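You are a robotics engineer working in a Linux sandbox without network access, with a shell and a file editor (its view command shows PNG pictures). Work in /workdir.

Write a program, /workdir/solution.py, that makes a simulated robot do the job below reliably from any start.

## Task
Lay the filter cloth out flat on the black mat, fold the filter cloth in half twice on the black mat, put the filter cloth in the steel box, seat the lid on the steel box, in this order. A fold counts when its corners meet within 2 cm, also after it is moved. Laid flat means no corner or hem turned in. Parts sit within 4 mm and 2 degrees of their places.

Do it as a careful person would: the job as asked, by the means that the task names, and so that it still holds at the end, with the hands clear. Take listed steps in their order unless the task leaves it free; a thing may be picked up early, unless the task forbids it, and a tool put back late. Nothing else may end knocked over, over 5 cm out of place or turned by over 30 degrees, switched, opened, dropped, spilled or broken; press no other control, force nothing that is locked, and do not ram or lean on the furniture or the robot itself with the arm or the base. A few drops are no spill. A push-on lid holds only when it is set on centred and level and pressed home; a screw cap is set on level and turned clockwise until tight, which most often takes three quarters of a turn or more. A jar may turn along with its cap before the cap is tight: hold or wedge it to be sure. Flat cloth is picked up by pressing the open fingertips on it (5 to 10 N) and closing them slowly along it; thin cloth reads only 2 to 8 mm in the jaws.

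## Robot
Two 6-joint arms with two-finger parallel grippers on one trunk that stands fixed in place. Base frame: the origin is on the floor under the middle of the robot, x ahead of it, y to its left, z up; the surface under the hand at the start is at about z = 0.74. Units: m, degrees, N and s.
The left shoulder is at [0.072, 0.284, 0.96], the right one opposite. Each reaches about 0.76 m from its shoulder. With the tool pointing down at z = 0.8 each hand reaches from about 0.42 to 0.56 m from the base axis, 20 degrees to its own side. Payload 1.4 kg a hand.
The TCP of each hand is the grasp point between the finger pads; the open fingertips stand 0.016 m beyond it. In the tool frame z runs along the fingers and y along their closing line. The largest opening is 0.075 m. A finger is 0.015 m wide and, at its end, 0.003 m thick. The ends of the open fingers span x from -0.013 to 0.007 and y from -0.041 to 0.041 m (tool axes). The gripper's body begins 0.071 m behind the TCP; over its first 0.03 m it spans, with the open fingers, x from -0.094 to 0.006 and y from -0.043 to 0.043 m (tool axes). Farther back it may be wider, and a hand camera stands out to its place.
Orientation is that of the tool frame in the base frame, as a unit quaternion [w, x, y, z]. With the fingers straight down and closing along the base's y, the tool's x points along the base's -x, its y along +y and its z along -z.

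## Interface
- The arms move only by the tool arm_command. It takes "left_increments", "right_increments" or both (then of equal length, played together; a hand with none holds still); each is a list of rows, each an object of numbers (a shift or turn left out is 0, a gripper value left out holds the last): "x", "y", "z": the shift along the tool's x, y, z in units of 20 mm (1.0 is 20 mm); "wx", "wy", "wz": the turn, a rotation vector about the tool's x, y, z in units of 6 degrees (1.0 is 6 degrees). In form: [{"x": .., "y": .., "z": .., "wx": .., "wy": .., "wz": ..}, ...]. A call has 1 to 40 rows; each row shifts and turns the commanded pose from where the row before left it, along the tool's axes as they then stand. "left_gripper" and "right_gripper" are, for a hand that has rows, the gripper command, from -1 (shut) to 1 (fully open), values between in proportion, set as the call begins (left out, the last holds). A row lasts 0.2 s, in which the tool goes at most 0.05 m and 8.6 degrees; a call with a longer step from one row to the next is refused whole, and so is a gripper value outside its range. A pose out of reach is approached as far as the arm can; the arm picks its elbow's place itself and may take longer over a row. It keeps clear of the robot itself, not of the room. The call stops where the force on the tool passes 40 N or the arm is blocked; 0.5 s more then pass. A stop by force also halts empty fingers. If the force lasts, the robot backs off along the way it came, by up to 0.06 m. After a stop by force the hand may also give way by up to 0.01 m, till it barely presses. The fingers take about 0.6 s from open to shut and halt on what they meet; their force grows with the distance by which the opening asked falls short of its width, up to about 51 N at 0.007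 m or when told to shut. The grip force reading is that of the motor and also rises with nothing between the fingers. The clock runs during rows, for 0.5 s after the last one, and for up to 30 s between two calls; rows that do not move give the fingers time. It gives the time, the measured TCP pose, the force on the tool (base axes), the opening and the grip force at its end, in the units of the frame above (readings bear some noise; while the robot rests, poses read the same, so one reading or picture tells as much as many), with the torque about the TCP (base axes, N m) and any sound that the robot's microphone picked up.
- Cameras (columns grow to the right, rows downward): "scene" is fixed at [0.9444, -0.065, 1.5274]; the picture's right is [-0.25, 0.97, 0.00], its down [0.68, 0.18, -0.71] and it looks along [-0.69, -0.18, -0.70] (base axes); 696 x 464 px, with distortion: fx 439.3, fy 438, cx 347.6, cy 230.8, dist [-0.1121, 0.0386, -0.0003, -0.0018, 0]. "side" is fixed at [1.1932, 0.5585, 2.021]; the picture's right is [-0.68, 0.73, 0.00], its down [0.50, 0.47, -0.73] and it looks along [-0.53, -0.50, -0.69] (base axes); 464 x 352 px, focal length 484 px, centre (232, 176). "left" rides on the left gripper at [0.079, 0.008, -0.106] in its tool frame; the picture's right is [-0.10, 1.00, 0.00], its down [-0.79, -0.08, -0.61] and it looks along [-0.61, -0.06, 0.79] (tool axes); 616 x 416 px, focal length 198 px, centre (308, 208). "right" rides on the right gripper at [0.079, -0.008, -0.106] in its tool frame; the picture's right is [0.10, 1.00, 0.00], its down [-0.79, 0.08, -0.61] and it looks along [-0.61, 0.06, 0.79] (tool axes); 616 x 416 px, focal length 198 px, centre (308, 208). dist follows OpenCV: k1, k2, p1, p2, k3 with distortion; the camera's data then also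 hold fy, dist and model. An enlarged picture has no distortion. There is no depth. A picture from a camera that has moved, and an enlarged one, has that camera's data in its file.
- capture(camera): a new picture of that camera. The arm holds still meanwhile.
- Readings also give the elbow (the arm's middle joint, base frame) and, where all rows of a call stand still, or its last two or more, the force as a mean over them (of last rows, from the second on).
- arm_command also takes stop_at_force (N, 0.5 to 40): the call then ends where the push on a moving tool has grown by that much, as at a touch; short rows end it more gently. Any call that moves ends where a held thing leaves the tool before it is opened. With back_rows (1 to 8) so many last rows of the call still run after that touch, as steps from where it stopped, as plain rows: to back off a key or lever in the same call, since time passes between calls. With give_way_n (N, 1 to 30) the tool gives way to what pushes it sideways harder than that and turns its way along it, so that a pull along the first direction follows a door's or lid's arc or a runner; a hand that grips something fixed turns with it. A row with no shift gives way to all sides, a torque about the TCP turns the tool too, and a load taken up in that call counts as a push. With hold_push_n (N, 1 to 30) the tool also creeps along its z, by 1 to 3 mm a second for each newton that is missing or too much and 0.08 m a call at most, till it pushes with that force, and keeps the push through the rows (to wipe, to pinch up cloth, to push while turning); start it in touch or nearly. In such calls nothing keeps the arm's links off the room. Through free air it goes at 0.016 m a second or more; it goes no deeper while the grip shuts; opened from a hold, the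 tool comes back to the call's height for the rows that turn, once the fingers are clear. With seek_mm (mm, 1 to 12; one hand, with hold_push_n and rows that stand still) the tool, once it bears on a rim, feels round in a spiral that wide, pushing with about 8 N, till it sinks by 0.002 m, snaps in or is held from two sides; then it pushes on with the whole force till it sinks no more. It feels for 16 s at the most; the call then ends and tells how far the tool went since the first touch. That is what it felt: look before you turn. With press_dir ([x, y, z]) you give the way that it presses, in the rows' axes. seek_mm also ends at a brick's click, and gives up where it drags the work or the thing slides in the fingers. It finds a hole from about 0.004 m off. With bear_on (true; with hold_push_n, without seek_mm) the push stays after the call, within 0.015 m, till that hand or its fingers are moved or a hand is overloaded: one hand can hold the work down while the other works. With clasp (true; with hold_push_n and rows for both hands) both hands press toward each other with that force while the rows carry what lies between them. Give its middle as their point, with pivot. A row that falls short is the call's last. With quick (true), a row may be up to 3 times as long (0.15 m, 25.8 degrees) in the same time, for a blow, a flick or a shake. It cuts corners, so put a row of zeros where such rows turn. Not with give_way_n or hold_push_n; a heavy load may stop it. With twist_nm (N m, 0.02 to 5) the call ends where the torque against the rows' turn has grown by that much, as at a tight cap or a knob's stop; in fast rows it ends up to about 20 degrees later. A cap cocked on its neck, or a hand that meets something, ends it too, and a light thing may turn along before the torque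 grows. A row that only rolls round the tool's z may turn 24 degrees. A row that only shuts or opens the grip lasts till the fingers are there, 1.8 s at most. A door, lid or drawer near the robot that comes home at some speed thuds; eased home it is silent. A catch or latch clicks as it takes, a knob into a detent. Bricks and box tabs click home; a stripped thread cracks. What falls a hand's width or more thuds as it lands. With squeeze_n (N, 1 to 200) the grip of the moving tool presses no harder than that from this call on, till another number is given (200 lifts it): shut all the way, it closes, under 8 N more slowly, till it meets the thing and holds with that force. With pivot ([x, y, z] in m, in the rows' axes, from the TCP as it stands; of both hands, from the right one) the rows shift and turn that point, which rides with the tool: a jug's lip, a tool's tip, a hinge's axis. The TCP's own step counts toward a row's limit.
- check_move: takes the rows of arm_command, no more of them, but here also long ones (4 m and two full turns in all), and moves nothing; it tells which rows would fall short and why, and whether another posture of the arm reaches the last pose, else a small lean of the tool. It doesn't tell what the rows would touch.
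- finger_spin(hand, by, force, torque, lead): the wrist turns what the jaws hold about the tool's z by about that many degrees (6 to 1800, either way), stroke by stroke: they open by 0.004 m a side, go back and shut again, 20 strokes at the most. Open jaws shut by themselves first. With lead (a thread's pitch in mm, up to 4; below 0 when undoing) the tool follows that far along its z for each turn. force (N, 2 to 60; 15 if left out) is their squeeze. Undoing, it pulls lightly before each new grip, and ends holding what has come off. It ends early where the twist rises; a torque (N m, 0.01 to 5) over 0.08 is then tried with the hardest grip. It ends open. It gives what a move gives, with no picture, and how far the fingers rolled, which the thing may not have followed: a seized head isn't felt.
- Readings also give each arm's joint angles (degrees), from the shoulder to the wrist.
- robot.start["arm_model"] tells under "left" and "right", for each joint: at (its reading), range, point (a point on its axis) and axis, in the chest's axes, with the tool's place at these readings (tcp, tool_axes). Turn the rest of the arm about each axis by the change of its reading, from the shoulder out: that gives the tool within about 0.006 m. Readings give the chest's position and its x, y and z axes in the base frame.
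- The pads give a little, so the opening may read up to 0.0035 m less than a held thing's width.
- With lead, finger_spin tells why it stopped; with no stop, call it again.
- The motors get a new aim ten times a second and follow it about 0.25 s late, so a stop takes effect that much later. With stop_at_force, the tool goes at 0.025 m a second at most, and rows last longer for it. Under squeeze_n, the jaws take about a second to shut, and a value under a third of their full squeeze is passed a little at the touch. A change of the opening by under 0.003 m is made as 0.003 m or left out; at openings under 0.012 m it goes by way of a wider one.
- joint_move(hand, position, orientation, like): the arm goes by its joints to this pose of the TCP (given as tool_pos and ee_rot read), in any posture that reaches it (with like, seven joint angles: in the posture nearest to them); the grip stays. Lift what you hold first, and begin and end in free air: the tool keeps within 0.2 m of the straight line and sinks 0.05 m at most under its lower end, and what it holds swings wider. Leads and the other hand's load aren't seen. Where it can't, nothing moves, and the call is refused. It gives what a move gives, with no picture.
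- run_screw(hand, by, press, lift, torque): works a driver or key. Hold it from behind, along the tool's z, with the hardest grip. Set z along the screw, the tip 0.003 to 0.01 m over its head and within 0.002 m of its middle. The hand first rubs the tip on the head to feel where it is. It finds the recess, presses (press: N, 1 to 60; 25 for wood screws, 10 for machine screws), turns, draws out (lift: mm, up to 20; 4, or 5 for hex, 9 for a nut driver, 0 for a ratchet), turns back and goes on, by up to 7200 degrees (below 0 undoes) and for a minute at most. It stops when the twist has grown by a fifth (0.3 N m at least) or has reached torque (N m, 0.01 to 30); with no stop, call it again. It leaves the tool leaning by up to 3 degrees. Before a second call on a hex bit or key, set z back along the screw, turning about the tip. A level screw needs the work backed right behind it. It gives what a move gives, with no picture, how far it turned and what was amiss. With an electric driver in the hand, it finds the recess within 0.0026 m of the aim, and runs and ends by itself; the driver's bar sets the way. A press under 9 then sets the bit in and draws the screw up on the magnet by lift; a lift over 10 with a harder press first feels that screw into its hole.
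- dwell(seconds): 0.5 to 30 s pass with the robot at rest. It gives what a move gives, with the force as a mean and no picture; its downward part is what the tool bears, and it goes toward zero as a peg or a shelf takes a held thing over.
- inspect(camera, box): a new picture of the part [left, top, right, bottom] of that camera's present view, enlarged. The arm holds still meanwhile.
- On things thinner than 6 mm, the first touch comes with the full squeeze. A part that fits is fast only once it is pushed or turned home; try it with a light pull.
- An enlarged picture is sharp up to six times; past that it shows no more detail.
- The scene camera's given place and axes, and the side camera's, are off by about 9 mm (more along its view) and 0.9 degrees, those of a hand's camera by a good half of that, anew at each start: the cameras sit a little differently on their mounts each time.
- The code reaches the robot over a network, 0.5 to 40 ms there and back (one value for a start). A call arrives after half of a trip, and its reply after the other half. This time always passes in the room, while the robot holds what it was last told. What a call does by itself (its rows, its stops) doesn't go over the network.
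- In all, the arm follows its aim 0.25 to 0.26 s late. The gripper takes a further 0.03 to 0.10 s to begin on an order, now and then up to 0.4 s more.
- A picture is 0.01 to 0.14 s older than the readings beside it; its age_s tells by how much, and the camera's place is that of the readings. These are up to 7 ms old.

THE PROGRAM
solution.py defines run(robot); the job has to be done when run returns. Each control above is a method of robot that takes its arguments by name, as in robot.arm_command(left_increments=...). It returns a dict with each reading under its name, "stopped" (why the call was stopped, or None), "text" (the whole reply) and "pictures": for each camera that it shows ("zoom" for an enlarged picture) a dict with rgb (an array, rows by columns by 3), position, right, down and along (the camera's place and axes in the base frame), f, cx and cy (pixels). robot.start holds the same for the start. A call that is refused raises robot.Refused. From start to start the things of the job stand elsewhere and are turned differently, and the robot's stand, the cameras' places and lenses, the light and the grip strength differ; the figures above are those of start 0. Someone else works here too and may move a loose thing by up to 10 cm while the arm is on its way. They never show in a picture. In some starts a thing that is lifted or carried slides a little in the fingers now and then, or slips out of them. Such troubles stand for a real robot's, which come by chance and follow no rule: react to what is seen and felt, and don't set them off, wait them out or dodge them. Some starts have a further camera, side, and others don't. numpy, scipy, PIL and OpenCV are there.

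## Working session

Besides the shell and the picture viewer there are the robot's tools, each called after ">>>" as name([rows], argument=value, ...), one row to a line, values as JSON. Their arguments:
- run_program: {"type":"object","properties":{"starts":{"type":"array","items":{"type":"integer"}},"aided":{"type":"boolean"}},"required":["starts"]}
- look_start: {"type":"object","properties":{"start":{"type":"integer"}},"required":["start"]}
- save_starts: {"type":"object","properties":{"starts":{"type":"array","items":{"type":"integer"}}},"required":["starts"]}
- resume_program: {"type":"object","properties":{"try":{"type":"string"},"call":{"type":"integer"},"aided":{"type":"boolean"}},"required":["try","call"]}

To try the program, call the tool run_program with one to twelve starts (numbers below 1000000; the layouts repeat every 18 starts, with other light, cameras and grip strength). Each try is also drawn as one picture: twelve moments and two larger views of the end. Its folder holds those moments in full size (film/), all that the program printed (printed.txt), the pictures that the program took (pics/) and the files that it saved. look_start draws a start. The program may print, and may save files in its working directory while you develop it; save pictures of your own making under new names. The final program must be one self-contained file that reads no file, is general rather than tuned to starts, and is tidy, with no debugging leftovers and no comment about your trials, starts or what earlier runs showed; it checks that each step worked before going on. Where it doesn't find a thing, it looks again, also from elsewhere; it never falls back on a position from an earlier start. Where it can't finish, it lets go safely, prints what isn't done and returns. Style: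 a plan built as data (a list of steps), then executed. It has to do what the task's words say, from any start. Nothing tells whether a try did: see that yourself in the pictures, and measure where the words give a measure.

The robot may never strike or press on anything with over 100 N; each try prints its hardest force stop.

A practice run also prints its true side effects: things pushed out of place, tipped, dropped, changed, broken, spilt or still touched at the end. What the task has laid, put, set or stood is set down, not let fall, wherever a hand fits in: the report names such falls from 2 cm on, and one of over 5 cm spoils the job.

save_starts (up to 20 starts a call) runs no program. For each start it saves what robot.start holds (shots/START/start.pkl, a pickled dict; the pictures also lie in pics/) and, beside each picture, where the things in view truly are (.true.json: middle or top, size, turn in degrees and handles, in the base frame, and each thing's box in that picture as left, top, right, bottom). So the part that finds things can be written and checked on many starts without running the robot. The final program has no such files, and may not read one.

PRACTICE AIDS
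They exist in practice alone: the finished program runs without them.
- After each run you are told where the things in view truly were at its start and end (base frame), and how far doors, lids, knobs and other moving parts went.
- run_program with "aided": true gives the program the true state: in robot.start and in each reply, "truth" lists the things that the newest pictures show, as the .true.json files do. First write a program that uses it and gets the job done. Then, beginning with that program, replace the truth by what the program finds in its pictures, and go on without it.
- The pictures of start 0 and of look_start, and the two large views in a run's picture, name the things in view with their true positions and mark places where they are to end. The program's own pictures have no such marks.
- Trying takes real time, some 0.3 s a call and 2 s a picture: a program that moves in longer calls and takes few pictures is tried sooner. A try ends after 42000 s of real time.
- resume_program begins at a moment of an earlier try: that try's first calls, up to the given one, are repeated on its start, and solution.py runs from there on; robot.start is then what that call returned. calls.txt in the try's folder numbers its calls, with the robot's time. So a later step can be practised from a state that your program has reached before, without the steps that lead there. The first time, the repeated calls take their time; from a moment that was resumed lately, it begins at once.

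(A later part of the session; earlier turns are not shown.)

```bash
cd /workdir && for r in 19 25 27 33 20 22; do echo "## $r"; grep -E "####|quad|== area" runs/033_start$r/notes.txt | awk '!s[$0]++' | sed -E 's/bulge.*blunt/blunt/; s/top [0-9.]+//; s/ D \[.*//' | sed -n '7,40p' | cut -c1-170; done
```

```text
## 19
[76 92s] quad sides [323, 326, 325, 322] blunt [0, 1, 4, 14] angle [89, 92, 88, 88]
[76 92s] #### lay its corners flat 1
[97 117s] == area 0.1048 open 1.000  [[149, -175, 4], [-169, -125, 10], [-134, 189, 1], [189, 151, 1]]
[97 117s] quad sides [323, 327, 328, 321] blunt [1, 1, 6, 12] angle [89, 93, 86, 86]
[97 117s] #### fold the cloth in half 1
[144 175s] == area 0.0503 open 0.510  [[195, 145, 1], [-132, 138, 1], [-131, 145, 4], [195, 142, 3]]
[152 175s] #### fold the cloth in half again 1
[184 206s] == area 0.0237 open 0.250  [[-115, 138, 9], [-129, 136, 1], [-121, 147, 2], [-120, 134, 14]]
[188 206s] #### put the cloth in the box 1
[218 237s] == area 0.0192 open 0.210  [[-132, 145, 13], [-122, 127, 1], [-125, 150, 3], [-139, 141, 12]]
[222 237s] #### spread the cloth out 3
[243 267s] == area 0.0299 open 0.340  [[-73, 160, 1], [113, 12, 1], [142, -63, 3], [-19, 68, 1]]
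[247 267s] #### spread the cloth out 4
[276 302s] == area 0.0488 open 0.500  [[3, 204, 0], [40, -24, 1], [-84, -144, 1], [44, 115, 12]]
[276 302s] #### spread the cloth out 5
[309 337s] == area 0.0530 open 0.510  [[-77, 261, 5], [48, -20, 1], [-64, -164, 3], [42, 130, 12]]
[309 337s] #### spread the cloth out 6
[337 371s] == area 0.1033 open 0.990  [[186, 199, 4], [194, -106, 1], [-130, -135, 1], [-130, 188, 1]]
[337 371s] quad sides [323, 320, 321, 326] blunt [7, 7, 7, 3] angle [86, 83, 96, 87]
[337 371s] #### spread the cloth out 7
[369 410s] == area 0.1042 open 0.990  [[-128, 182, 1], [-114, -129, 9], [198, -141, 1], [190, 182, 11]]
[369 410s] quad sides [324, 319, 322, 321] blunt [6, 7, 3, 5] angle [82, 95, 88, 98]
[369 410s] #### fold the cloth in half 2
[408 461s] == area 0.0461 open 0.500  [[-132, 139, 1], [-118, 125, 1], [196, 142, 3], [182, 149, 10]]
## 25
[76 94s] quad sides [302, 321, 329, 316] blunt [6, 4, 3, 11] angle [97, 92, 87, 88]
[76 94s] #### spread the cloth out 3
[104 130s] == area 0.1053 open 1.000  [[-136, -127, 1], [187, -121, 7], [180, 203, 0], [-129, 184, 10]]
[104 130s] quad sides [321, 310, 326, 324] blunt [20, 0, 2, 2] angle [89, 102, 96, 91]
[104 130s] #### lay its corners flat 1
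[138 168s] == area 0.1055 open 1.000  [[-136, -127, 1], [187, -121, 7], [180, 203, 0], [-137, 189, 13]]
[138 168s] quad sides [323, 310, 326, 324] blunt [16, 0, 2, 2] angle [87, 102, 96, 91]
[138 168s] #### lay its corners flat 2
[159 193s] == area 0.1060 open 1.000  [[-136, -127, 1], [187, -120, 8], [176, 205, -1], [-144, 192, 8]]
[159 193s] quad sides [324, 309, 327, 323] blunt [8, 0, 0, 2] angle [89, 103, 97, 90]
[159 193s] #### fold the cloth in half 1
[210 257s] == area 0.0497 open 0.510  [[-138, -55, 7], [183, -55, 18], [192, -43, 12], [-131, -50, 5]]
[218 257s] #### fold the cloth in half again 1
[251 290s] == area 0.0246 open 0.260  [[-134, -56, 6], [-121, -57, 14], [-126, -40, 8], [-132, -51, 3]]
[255 290s] #### put the cloth in the box 1
[285 323s] == area 0.0214 open 0.220  [[-134, -67, 1], [-122, -67, 2], [-134, -57, 9], [-133, -54, 1]]
[289 323s] #### put the cloth in the box 2
[312 349s] == area 0.0215 open 0.230  [[-133, -67, 1], [-125, -71, 1], [-142, -70, 12], [-126, -55, 1]]
[316 349s] #### put the cloth in the box 3
[339 376s] == area 0.0227 open 0.240  [[-124, -71, 1], [-132, -79, 1], [-149, -75, 12], [-120, -53, 1]]
[343 376s] #### put the cloth in the box 4
[366 402s] == area 0.0235 open 0.250  [[-122, -75, 1], [-136, -80, 1], [-150, -85, 12], [-120, -53, 1]]
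[370 402s] #### put the cloth in the box 5
[393 429s] == area 0.0241 open 0.250  [[-117, -75, 1], [-139, -85, 1], [-142, -95, 16], [-120, -53, 1]]
## 27
[92 107s] #### spread the cloth out 3
[120 146s] == area 0.1019 open 0.970  [[92, -163, 9], [-222, -137, 9], [-213, 167, 9], [103, 163, 1]]
[120 146s] quad sides [304, 329, 322, 306] blunt [1, 2, 4, 16] angle [106, 91, 88, 90]
[120 146s] #### spread the cloth out 4
[151 183s] == area 0.1046 open 0.990  [[107, -117, 11], [-209, -121, 1], [-231, 175, 6], [88, 207, -1]]
[151 183s] quad sides [322, 327, 325, 312] blunt [10, 3, 5, 14] angle [97, 91, 91, 89]
[151 183s] #### spread the cloth out 5
[183 226s] == area 0.1054 open 0.990  [[-218, -129, 8], [98, -134, 8], [111, 180, 9], [-199, 181, 8]]
[183 226s] quad sides [320, 319, 321, 324] blunt [8, 0, 11, 3] angle [87, 99, 90, 97]
[183 226s] #### lay its corners flat 1
[204 250s] == area 0.1031 open 0.970  [[-204, -138, 5], [108, -131, 9], [114, 176, 8], [-198, 175, 8]]
[204 250s] quad sides [323, 305, 317, 326] blunt [8, 0, 8, 3] angle [89, 98, 93, 94]
[204 250s] #### fold the cloth in half 1
[307 368s] == area 0.0498 open 0.500  [[-214, -53, 4], [102, -50, 11], [114, -43, 5], [-198, -37, 1]]
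[315 368s] #### fold the cloth in half again 1
[352 412s] == area 0.0253 open 0.270  [[-212, -53, 5], [-193, -53, 12], [-196, -39, 13], [-198, -37, 1]]
[356 412s] #### put the cloth in the box 1
[380 439s] == area 0.0272 open 0.280  [[-217, -57, 1], [-218, -74, 3], [-222, -72, 10], [-198, -37, 1]]
## 33
[76 96s] #### spread the cloth out 3
[106 136s] == area 0.1032 open 0.980  [[-174, 180, 6], [-156, -131, 8], [158, -114, 1], [146, 182, 7]]
[106 136s] quad sides [323, 306, 320, 322] blunt [5, 2, 6, 8] angle [88, 95, 100, 92]
[106 136s] #### fold the cloth in half 1
[153 196s] == area 0.0505 open 0.510  [[-182, 141, 4], [-170, 121, 1], [142, 141, 1], [142, 137, 14]]
[161 196s] #### fold the cloth in half again 1
[193 230s] == area 0.0458 open 0.470  [[-167, 140, 9], [-169, 120, 1], [144, 118, 1], [138, 129, 15]]
[201 230s] #### fold the cloth in half again 2
[231 262s] == area 0.0470 open 0.480  [[-167, 140, 9], [-169, 120, 1], [144, 128, 10], [136, 124, 17]]
[239 262s] #### fold the cloth in half again 3
[272 299s] == area 0.0240 open 0.260  [[-167, 142, 5], [-169, 120, 1], [-165, 123, 12], [-172, 124, 8]]
[276 299s] #### put the cloth in the box 1
[304 334s] == area 0.0137 open 0.230  [[-187, -236, 39], [-199, -247, 25], [-186, -244, 40], [-196, -256, 32]]
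[308 334s] #### seat the lid on the box 1
[351 371s] == area 0.0000 open 0.240  [[-183, -241, 39], [-195, -252, 25], [-182, -249, 41], [-192, -261, 32]]
## 20
[69 87s] #### spread the cloth out 3
[90 119s] == area 0.0443 open 0.480  [[-62, 52, 1], [-175, 214, -1], [-78, 0, 14], [120, 3, 5]]
[90 119s] #### spread the cloth out 4
[119 155s] == area 0.0798 open 0.780  [[-158, -79, 2], [-194, 193, 2], [48, 133, 5], [-25, -164, 5]]
[119 155s] #### spread the cloth out 5
[148 191s] == area 0.1035 open 0.980  [[99, -136, 4], [102, 181, 8], [-220, 185, 2], [-214, -122, 8]]
[148 191s] quad sides [316, 315, 328, 329] blunt [8, 0, 2, 22] angle [88, 98, 89, 84]
[148 191s] #### spread the cloth out 6
[177 228s] == area 0.1030 open 0.980  [[-245, -126, 0], [-209, 189, 1], [113, 153, 4], [70, -153, 8]]
[177 228s] quad sides [317, 323, 321, 320] blunt [0, 5, 12, 3] angle [95, 90, 91, 88]
[177 228s] #### spread the cloth out 7
[222 283s] == area 0.1044 open 0.990  [[-222, -137, 5], [-214, 176, 1], [102, 181, 4], [94, -129, 8]]
[222 283s] quad sides [319, 323, 322, 326] blunt [8, 5, 11, 7] angle [95, 91, 91, 83]
[222 283s] #### lay its corners flat 1
[243 309s] == area 0.1031 open 0.980  [[-209, -143, 5], [-214, 176, 1], [102, 181, 4], [99, -125, 4]]
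[243 309s] quad sides [320, 319, 319, 327] blunt [6, 5, 17, 6] angle [95, 92, 84, 87]
[243 309s] #### spread the cloth out 8
[291 372s] == area 0.1008 open 0.950  [[96, -161, 1], [112, 141, 10], [-206, 169, 1], [-208, -138, 16]]
[291 372s] quad sides [326, 308, 304, 312] blunt [4, 8, 3, 24] angle [86, 92, 87, 74]
[291 372s] #### spread the cloth out 9
[319 408s] == area 0.1048 open 0.990  [[-234, -120, 8], [-207, 183, 11], [106, 175, 1], [83, -142, 9]]
[319 408s] quad sides [321, 327, 320, 324] blunt [18, 2, 11, 6] angle [90, 91, 90, 92]
[319 408s] #### spread the cloth out 10
[370 460s] == area 0.1043 open 0.980  [[-234, -122, 8], [-205, 181, 12], [106, 174, 1], [78, -143, 8]]
[370 460s] quad sides [323, 327, 318, 330] blunt [17, 2, 10, 11] angle [91, 90, 91, 82]
## 22
[78 91s] #### spread the cloth out 3
[108 132s] == area 0.1059 open 1.000  [[-224, 183, 1], [-215, -139, 1], [110, -136, 1], [103, 190, 5]]
[108 132s] quad sides [329, 314, 326, 328] blunt [3, 0, 0, 5] angle [85, 100, 93, 87]
[108 132s] #### spread the cloth out 4
[141 174s] == area 0.1052 open 0.990  [[118, 162, 1], [89, -164, 3], [-230, -134, 11], [-200, 168, 8]]
[141 174s] quad sides [326, 326, 320, 316] blunt [7, 2, 6, 6] angle [94, 89, 89, 93]
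[141 174s] #### spread the cloth out 5
[169 209s] == area 0.1055 open 1.000  [[106, 178, 1], [92, -145, 3], [-231, -130, 4], [-218, 187, 4]]
[169 209s] quad sides [326, 325, 323, 322] blunt [2, 3, 3, 4] angle [88, 86, 90, 92]
[169 209s] #### spread the cloth out 6
[203 249s] == area 0.1054 open 1.000  [[-208, 185, 1], [-212, -126, 9], [100, -155, 1], [113, 168, 1]]
[203 249s] quad sides [326, 317, 324, 330] blunt [8, 0, 1, 18] angle [80, 97, 92, 92]
[203 249s] #### spread the cloth out 7
[231 284s] == area 0.1045 open 0.990  [[-216, 190, 1], [-228, -113, -1], [74, -165, 1], [102, 155, 1]]
[231 284s] quad sides [322, 313, 325, 319] blunt [5, 0, 1, 15] angle [83, 99, 93, 99]
[231 284s] #### spread the cloth out 8
[265 325s] == area 0.1045 open 0.980  [[109, 182, 1], [84, -127, 11], [-214, -126, 16], [-206, 178, 12]]
[265 325s] quad sides [325, 319, 318, 320] blunt [12, 0, 18, 5] angle [89, 92, 94, 97]
[265 325s] #### lay its corners flat 1
[286 351s] == area 0.1004 open 0.950  [[110, 179, 1], [78, -125, 7], [-189, -137, 15], [-205, 169, 12]]
[286 351s] quad sides [325, 312, 282, 323] blunt [11, 2, 17, 2] angle [90, 90, 103, 103]
[286 351s] #### spread the cloth out 9
[314 385s] == area 0.1036 open 0.980  [[-209, 188, 1], [-225, -113, 16], [61, -180, 1], [106, 134, 1]]
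[314 385s] quad sides [321, 311, 276, 333] blunt [3, 0, 2, 4] angle [84, 100, 95, 125]
[314 385s] #### spread the cloth out 10
[337 418s] == area 0.0284 open 0.330  [[38, 23, 1], [-3, -92, 1], [38, 46, 3], [-176, 218, 19]]
[337 418s] #### spread the cloth out 11
[366 452s] == area 0.0616 open 0.610  [[93, -42, 1], [-196, -51, 17], [-202, 125, 16], [106, 139, 10]]
```

```bash
cd /workdir; wc -l src/*; cat src/h_cloth_steps.py
```

```text
   146 src/a_geometry.py
   173 src/b_pictures.py
   167 src/c_survey.py
   374 src/d_motion.py
    53 src/e_setup.py
   160 src/f_cloth_vision.py
   167 src/f_steel_vision.py
   300 src/g_cloth_hands.py
   366 src/h_cloth_steps.py
    43 src/i_box.py
   199 src/j_lid.py
   100 src/y_job.py
    11 src/z_run.py
  2259 total


# ---------------------------------------------------------------- spreading

LAYING = ((0.3, 0.295, 85, -35), (0.2, 0.19, 70, -5), (0.11, 0.09, 45, 20), (0.05, 0.035, 20, 40), (0, 0.014, 0, 50))
STRAIGHTENING = ((0.008, 0.035, 20), (0.045, 0.075, 40), (0.09, 0.085, 40), (0.045, 0.072, 40), (0.01, 0.036, 40),
                 (0, 0.022, 40))


class Site:
    """Where the cloth is to lie: its middle, and the way that leads from its near hem to its far one."""

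    def __init__(self, middle, ahead):
        self.middle, self.ahead, self.left = np.array(middle), direction(ahead), left_of(direction(ahead))

    def xy(self, ahead, left=0.0):
        return self.middle + ahead * self.ahead + left * self.left


def choose_site(rig):
    near = max(-0.205, rig.left.foot[0] / 2 + rig.right.foot[0] / 2 + 0.245)
    return Site((near + CLOTH_SIDE / 2, 0.025), 0.0)


class Hold:
    """A corner in the jaws, and how the hand must turn to lay the cloth ahead of it on the site."""

    def __init__(self, scoop, toward, site):
        self.scoop, self.hand, self.hem = scoop, scoop.hand, scoop.hem(toward)
        self.yaw = heading(toward) - self.hem + wrap(heading(-side_of(self.hand) * site.left) - heading(toward))
        self.flips = direction(heading(scoop.bisector) + self.yaw) @ site.ahead < 0

    def joints(self, tip, share, steep, bend, guess):
        """For the cloth turned so far to the site, falling away ahead so steeply and bent so at the fingertips."""
        over, bend = (np.pi - steep, -bend) if self.flips else (steep, bend)
        yaw = share * self.yaw
        return self.hand.reach(tip, self.scoop.carrying(self.hem, yaw, over, bend), guess,
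                               np.r_[direction(self.hem + yaw), 0])

    def strain(self, site):
        """How far the wrist would fall short of keeping the hem untwisted."""
        lying = self.scoop.facing + self.yaw - self.flips * side_of(self.hand) * np.pi / 2
        hanging = lying + side_of(self.hand) * np.pi / 4
        rolls = [facing - self.hand.outward(site.xy(ahead, side_of(self.hand) * 0.14))
                 for facing, ahead in ((hanging, 0.2), (lying, -0.15))]
        return sum((max(abs(roll) - rad(112), 0) / rad(60)) ** 2 for roll in rolls)


def best_pair(job, corners, limit):
    """The cheapest scoops of two corners, by the left hand and the right, that keep the arms apart."""
    def cost(hold):
        return hold.scoop.cost + min(hold.strain(job.site), 2.5) + 3 * (turn_over and not hold.flips)

    turn_over = job.cloth.area > 0.9 * CLOTH_SIDE ** 2 and tucked_under(job)
    choices = [[(cost(Hold(s, other.xy - corner.xy, job.site)), s) for s in scoop_options(hand, corner)]
               for hand, corner, other in zip(job.rig.hands, corners, corners[::-1])]
    pairs = sorted(((a + b, s, t) for a, s in choices[0] for b, t in choices[1]), key=lambda pair: pair[0])
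    return next(((cost, [s, t]) for cost, s, t in pairs if cost < limit and gap_between(s.balls, t.balls) > 0.03),
                (np.inf, None))


def shunning(corner, shunned):
    return sum(cost for xy, cost in shunned if norm(corner.xy - xy) < 0.03)


def choose_hem(job):
    """Scoops for the two pointed places of the outline that most likely span a whole hem."""
    def corner_cost(corner):
        return min(corner.doubt, 12) / 4 + min(corner.blunt / 0.012, 1) + shunning(corner, job.shunned)

    outline = job.cloth
    pairs = [(corner_cost(a) + corner_cost(b) + abs(norm(a.xy - b.xy) - CLOTH_SIDE + 0.01) / 0.04
              + min(outline.bulge(a.xy, b.xy) / 0.03, 2), a, b)
             for a, b in permutations(outline.corners, 2)
             if norm(a.xy - b.xy) > 0.18 and unit(a.xy - b.xy) @ job.site.left > -0.35]
    best = (np.inf, None)
    for cost, *corners in sorted(pairs, key=lambda pair: pair[0]):
        extra, scoops = best_pair(job, corners, 2 * (best[0] - cost)) if cost < best[0] else (0, None)
        if scoops:
            best = (cost + extra / 2, scoops)
    note('hem cost', float(best[0]))
    return best[1]


def choose_corner(rig, outline, shunned):
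    """A scoop, by the left hand if it can, of the place of the outline that is most likely a corner."""
    options = [(min(corner.doubt, 30) / 3 + scoop.cost + 4 * (hand is rig.right) + 2 * shunning(corner, shunned), scoop)
               for corner in outline.corners for hand in rig.hands for scoop in scoop_options(hand, corner)[:1]]
    return [min(options, key=lambda option: option[0])[1]] if options else None


def trail_out(rig, site, hand):
    """Hang the cloth by one corner and trail it over the mat, which brings its other corners out."""
    side = side_of(hand)
    start, end = site.xy(0.14, 0.02 - 0.17 * side), site.xy(-0.11, 0.03 + 0.16 * side)
    facing = hand.outward(site.middle)
    rise = [upright(hand, at((hand.tip[:2] + start) / 2, 0.28)), upright(hand, at(start, 0.46), facing)]
    fall = [upright(hand, at(start + share * (end - start), height), facing)
            for share, height in ((0.14, 0.39), (0.8, 0.09), (1, 0.012))]
    if rig.line({hand: rise}, speed=0.25) and rig.line({hand: fall}, speed=0.18):
        let_go(rig, [hand], 0.03)


def hang_and_lay(rig, site, scoops):
    """Lift the cloth by two places, draw it taut, and lay it out toward the robot; where tips may be tucked under."""
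    left, right = rig.hands
    holds = [Hold(s, t.xy - s.xy, site) for s, t in (scoops, scoops[::-1])]
    middle, across = (left.tip + right.tip)[:2] / 2, (left.tip - right.tip)[:2]
    swing, span = wrap(heading(site.left) - heading(across)), norm(across)
    front = 0.01 - CLOTH_SIDE / 2
    top = site.xy(front + 0.34)

    def lead(stops, **options):
        routes = {hand: [hand.q] for hand in rig.hands}
        for xy, width, height, share, steep, bend in stops:
            way = direction(heading(across) + share * swing)
            for hold in holds:
                tip = at(xy + side_of(hold.hand) * width / 2 * way, height)
                routes[hold.hand].append(hold.joints(tip, share, steep(hold), bend(hold), routes[hold.hand][-1]))
        if not rig.line({hand: route[1:] for hand, route in routes.items()}, **options):
            raise Failed('a corner was lost on the way')

    def rising(share):
        return (lambda hold: np.pi / 2 * (2 - share if hold.flips else share),
                lambda hold: (1 - share) * np.pi / 2 * (-1 if hold.flips else 1) - share * rad(45))

    def fixed(steep, bend):
        return lambda hold: rad(steep), lambda hold: rad(bend)

    lead([(middle + share ** 2 * (top - middle), max(0.96 * span, share * 0.2), 0.02 + 0.32 * share ** 0.7, share,
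           *rising(share ** 0.6)) for share in (0.1, 0.25, 0.5, 0.75, 1)], speed=0.22)
    for _ in range(8):
        span = norm(left.tip - right.tip)
        lead([(top, span + 0.03, 0.34, 1, *rising(1))], speed=0.05)
        if norm(left.tip - right.tip) < span + 0.018:
            break
    span = norm(left.tip - right.tip)
    note('taut', float(span), 'flips', [h.flips for h in holds], [round(np.degrees(h.yaw)) for h in holds])
    aside = np.array([max(-0.13 - site.xy(front)[0], 0.02), 0.035]) * (span > CLOTH_SIDE + 0.035)
    lead([(site.xy(front + ahead) + aside * (1 - ahead / 0.3), span + 0.008, height, 1, *fixed(steep, bend))
          for ahead, height, steep, bend in LAYING], speed=0.16)
    stage('laid', scoops)
    return [hold.hand.tip[:2] for hold in holds if hold.hand.width > DOUBLED and not hold.flips]


def flaw(outline, site):
    """How far the outline is from the whole square lying on the mat; under 1, no hem is turned in."""
    if outline.area < 0.8 * CLOTH_SIDE ** 2:
        return np.inf
    quad = outline.quad(site.ahead)
    sides = [(a.xy, b.xy) for a, b in zip(quad, quad[1:] + quad[:1])]
    note('quad', 'sides', np.array([norm(a - b) for a, b in sides]), 'bulge', np.array([outline.bulge(a, b, 0.03) for a, b in sides]), 'blunt', np.array([c.blunt for c in quad]), 'angle', [round(np.degrees(c.angle)) for c in quad])
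    return max([(1 - outline.area / CLOTH_SIDE ** 2) / 0.04]
               + [max(c.blunt / 0.024, (np.abs(c.xy) - MAT_HALF).max() / 0.008) for c in quad]
               + [max((CLOTH_SIDE - norm(a - b)) / 0.016, outline.bulge(a, b, 0.03) / 0.012) for a, b in sides])


def turned_tips(job):
    """The corners of the open cloth whose tips stand up or are turned in, the worst first."""
    allowed = 0.0095 + 0.0005 * min(job.tries[straighten_tip], 6)
    return sorted((corner for corner in job.cloth.quad(job.site.ahead)
                   if corner.blunt > allowed + 0.002 * sum(norm(corner.xy - xy) < 0.06 for xy in job.straightened)),
                  key=lambda corner: -corner.blunt)


def tucked_under(job):
    """Whether a tip is turned in that was doubled in the jaws, and can be got at only from the other side."""
    return any(norm(corner.xy - xy) < 0.06 for corner in turned_tips(job) for xy in job.tucked)


def lies_open(job):
    return flaw(job.cloth, job.site) < min(0.8 + 0.05 * job.tries[spread_cloth], 1.3) and not tucked_under(job)


def lies_flat(job):
    return lies_open(job) and not turned_tips(job)


def spread_cloth(job):
    """One round of spreading: lay the cloth out by a hem or, where none shows, trail it out by a corner."""
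    rig, site, outline = job.rig, job.site, job.cloth
    if not len(outline.points):
        raise Failed('the cloth is not in view')
    heap = outline.area < 0.035 and np.ptp(outline.points, axis=0).max() < 0.27 or outline.middle[1] > 0.2
    stuck = job.lays >= 3 and outline.area < 0.9 * CLOTH_SIDE ** 2
    scoops = (not heap and not stuck and choose_hem(job)
              or choose_corner(rig, outline, job.shunned))
    job.straightened = []
    if not scoops or job.misses >= 3:
        hand, job.shunned, job.lays, job.misses = pinch_anywhere(rig, outline), [], 0, 0
        return hand and trail_out(rig, site, hand)
    if not take(rig, scoops, 0.035):
        job.shunned, job.misses = job.shunned + [(scoop.xy, 3.0) for scoop in scoops], job.misses + 1
    elif len(scoops) == 2:
        job.shunned, job.lays, job.misses = [], job.lays + 1, 0
        job.tucked = hang_and_lay(rig, site, scoops)
        job.shunned = [(hand.tip[:2], 1.0) for hand in rig.hands]
        let_go(rig, rig.hands)
    else:
        trail_out(rig, site, scoops[0].hand)
        job.shunned, job.lays, job.misses = [], 0, 0


def straighten_tip(job):
    """Scoop up a tip that is turned in, let the cloth's weight bend it back, and lay it down again."""
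    rig, corner = job.rig, turned_tips(job)[0]
    options = [scoop for hand in rig.hands for scoop in scoop_options(hand, corner)]
    job.straightened.append(corner.xy)
    scoop = min(options, key=lambda scoop: scoop.cost, default=None)
    if not scoop or not take(rig, [scoop], 0.02):
        raise Failed('the tip cannot be taken')
    if scoop.hand.width > DOUBLED:
        job.tucked.append(corner.xy)
    rig.line({scoop.hand: scoop.lifting(STRAIGHTENING)}, speed=0.12)
    stage('mended', [scoop])
    let_go(rig, [scoop.hand])


# ---------------------------------------------------------------- folding

End = namedtuple('End', 'xy inward')
STEEPER = (0.7, 1.0, 1.35)
HANG_HEIGHT = 0.178
TRAILING = ((0.235, 0.168, -5, 45), (0.195, 0.147, -5, 40), (0.14, 0.125, -5, 40), (0.08, 0.08, -5, 45),
            (0.025, 0.03, 0, 48), (0, 0.012, 0, 50))


def line_ends(job, along):
    """The two ends of the printed line that halves the cloth and runs about that way, the one behind first."""
    middle, _, angle = cv2.minAreaRect(np.float32(job.cloth.points))
    along = direction(heading(along) + wrap(rad(angle) - heading(along), np.pi / 2))
    half = np.ptp(job.cloth.points @ along) / 2
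    places = [printed_line(job.views, middle - half * way, way, (0.02, 0.06), LAYER, 0.025) for way in (along, -along)]
    if any(xy is None for xy in places):
        raise Failed('the line to fold on does not show')
    along = unit(places[1] - places[0])
    return [End(job.cloth.crossing(xy, along), way) for xy, way in zip(places, (along, -along))]


def pinch_line(rig, hand, end, ahead, tilt):
    """Pinch the cloth up at this end of the line, the fingers pointing ahead by this tilt at least."""
    options = [pinch for pinch in scoop_options(hand, end, 1, (tilt,), (0,), LinePinch) if direction(pinch.facing) @ ahead > 0]
    if not options or not take(rig, options, 0.015):
        raise Failed('the line cannot be taken')
    return options[0]


def lead_line(rig, grips, way, stops, speed):
    """Lead the pinches through stops that give each its place, its height and how far it points against the way."""
    routes = {grip.hand: [grip.hand.q] for grip in grips}
    for stop in stops:
        for grip, (xy, height, trailing) in zip(grips, stop):
            axes = tipped(way, rad(trailing)) @ about_z(wrap(heading(way) - heading(grip.inward), np.pi)) @ grip.axes
            routes[grip.hand].append(grip.hand.reach(at(xy, height), axes, routes[grip.hand][-1], np.r_[left_of(way), 0]))
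    if not rig.line({hand: route[1:] for hand, route in routes.items()}, speed) or min(hand.width for hand in routes) < HOLDING:
        raise Failed('the cloth was lost on the way')


def folding_place(job):
    """Where the middle of the cloth is to lie once folded: ahead between the arms, and clear of the box."""
    site, between = job.site, (job.rig.left.foot + job.rig.right.foot)[:2] / 2
    clear = np.clip(0.333 - (between - job.box.middle) @ site.left, 0, 0.05)
    return site.xy(-0.003, (between - site.middle) @ site.left + clear)


def fold_once(job):
    """Lift the cloth by its middle line, so that both halves hang from it, and lay them down on one side."""
    rig, ahead = job.rig, job.site.ahead
    near_end, far_end = line_ends(job, ahead)
    place = folding_place(job)
    far_hand = min(rig.hands, key=lambda hand: norm(far_end.xy - hand.foot[:2]) + 2 * norm(place - hand.foot[:2]))
    way = side_of(far_hand) * job.site.left
    job.hem_side = -side_of(far_hand)
    far = pinch_line(rig, far_hand, far_end, ahead, 36)
    lead_line(rig, [far], way, [[(far.pinch, 0.018, 40)]], 0.1)
    grips = [pinch_line(rig, rig.other(far_hand), near_end, ahead, 6), far]
    start = np.array([grip.pinch for grip in grips])
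    end = place + CLOTH_SIDE / 4 * way
    halves = np.outer([-0.5, 0.5], ahead)
    top = end - TRAILING[0][0] * way + norm(start[1] - start[0]) * halves
    lead_line(rig, grips, way, [zip(start + share * (top - start), [rise * HANG_HEIGHT] * 2, (-12, 42))
                                for share, rise in ((0.05, 0.4), (0.25, 0.8), (0.5, 1), (0.9, 1))], 0.16)
    lead_line(rig, grips, way, [zip(top + 0.02 * halves, [TRAILING[0][1]] * 2, TRAILING[0][2:])], 0.05)
    span = (far.hand.tip - grips[0].hand.tip)[:2] @ ahead + 0.004
    note('  span', np.array([norm(start[1] - start[0]), span]))
    stage('hanging', grips, 0.17)
    lead_line(rig, grips, way, [zip(end - back * way + span * halves, [height] * 2, trailing)
                                for back, height, *trailing in TRAILING[1:]], 0.12)
    stage('laid', grips, 0.17)
    let_go(rig, rig.hands)


FOLD_ARC = ((0.03, 0.09), (0.11, 0.22), (0.3, 0.35), (0.5, 0.39), (0.68, 0.33), (0.83, 0.2), (0.95, 0.06), (1, 0))


def fold_route(scoop, other, goal, arc=FOLD_ARC):
    """Joint angles that carry a scooped corner over onto the goal, and how badly the arm manages that."""
    hand, hem = scoop.hand, scoop.hem(other.xy - scoop.xy)
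    along = direction(hem)
    held = scoop.pinch - scoop.xy - 0.004 * scoop.inward
    start, end = scoop.xy + held, goal - held + 2 * (held @ along) * along
    route, strain = [scoop.q], 0.0
    for share, rise in arc:
        tip = at(start + share * (end - start), 0.015 + rise * norm(end - start))
        over = np.pi - 2 * np.arctan2(rise, share)
        relief = turn([0, scoop.tilt * (0.35 * np.sin(over) + 0.3 * over / np.pi), 0])
        axes = scoop.carrying(hem, 0, over, np.pi / 2 - over * 135 / 180) @ relief
        route.append(hand.reach(tip, axes, route[-1], np.r_[along, 0]))
        place, actual = hand.pose(route[-1])
        strain = max(strain, norm(place - tip) / 0.002 + norm((axes.T - actual.T) @ np.r_[along, 0]) / 0.3)
    return route[1:], strain + norm(turn_vector(axes.T @ actual)) / rad(30)


def plan_fold(rig, corners, goals):
    """The cost and the scoops, by the left hand and the right, that best carry the corners onto the goals."""
    choices = []
    for hand, corner, other, goal in zip(rig.hands, corners, corners[::-1], goals):
        choices.append([])
        for scoop in scoop_options(hand, corner, 2, (0, 24), (0,)):
            route, strain = fold_route(scoop, other, goal, FOLD_ARC[1::2])
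            stops = np.array([scoop.pose(HOVER), scoop.q] + route)
            between = interp1d(range(len(stops)), stops, axis=0)(np.linspace(0, len(stops) - 1, 2 * len(stops) - 1))
            choices[-1].append((scoop.cost + strain, scoop, [hand.balls(q) for q in between]))
    plans = [(a + b + max(0.03 - min(map(gap_between, left_balls, right_balls)), 0) / 0.005, [s, t])
             for a, s, left_balls in choices[0] for b, t, right_balls in choices[1]]
    return min(plans, key=lambda plan: plan[0], default=(np.inf, None))


def fold_again(job):
    """Scoop up the two far corners and carry them over onto the near ones."""
    rig = job.rig
    near_left, far_left, far_right, near_right = job.cloth.quad(job.site.ahead)
    goals = [corner.xy + 0.005 * corner.inward for corner in (near_left, near_right)]
    cost, scoops = plan_fold(rig, (far_left, far_right), goals)
    note('fold plan', float(cost), *goals)
    for scoop in scoops or []:
        scoop.step *= STEEPER[job.tries[fold_again] % 3]
    if not scoops or not take(rig, scoops, 0.02):
        raise Failed('the corners cannot be taken')
    routes = {s.hand: fold_route(s, t, goal)[0] for s, t, goal in zip(scoops, scoops[::-1], goals)}
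    lifted = rig.line({hand: route[:2] for hand, route in routes.items()}, speed=0.12)
    if not lifted or left_behind(rig, scoops[job.hem_side < 0]):
        lay_back(rig, scoops)
        raise Failed('a layer was left behind')
    if not rig.line({hand: route[2:] for hand, route in routes.items()}, speed=0.12):
        raise Failed('a corner was lost on the way')
    rig.settle(rig.hands)
    stage_fold('end', scoops)
    let_go(rig, rig.hands)


def has_shape(outline, short, long):
    """Whether the outline fills a rectangle with these sides; a flap that is off makes it wider or leaves it gaps."""
    if not len(outline.points):
        return False
    sides = sorted(cv2.minAreaRect(np.float32(outline.points))[1])
    note('shape', np.array(sides), 'fill', outline.area / (short * long))
    return sides[0] < short + VARIANT['wide'] and sides[1] < long + VARIANT['long'] and outline.area > VARIANT['fill'] * short * long


def folded_once(job):
    return has_shape(job.cloth, CLOTH_SIDE / 2, CLOTH_SIDE)


def folded_twice(job):
    return has_shape(job.cloth, CLOTH_SIDE / 2, CLOTH_SIDE / 2)
```

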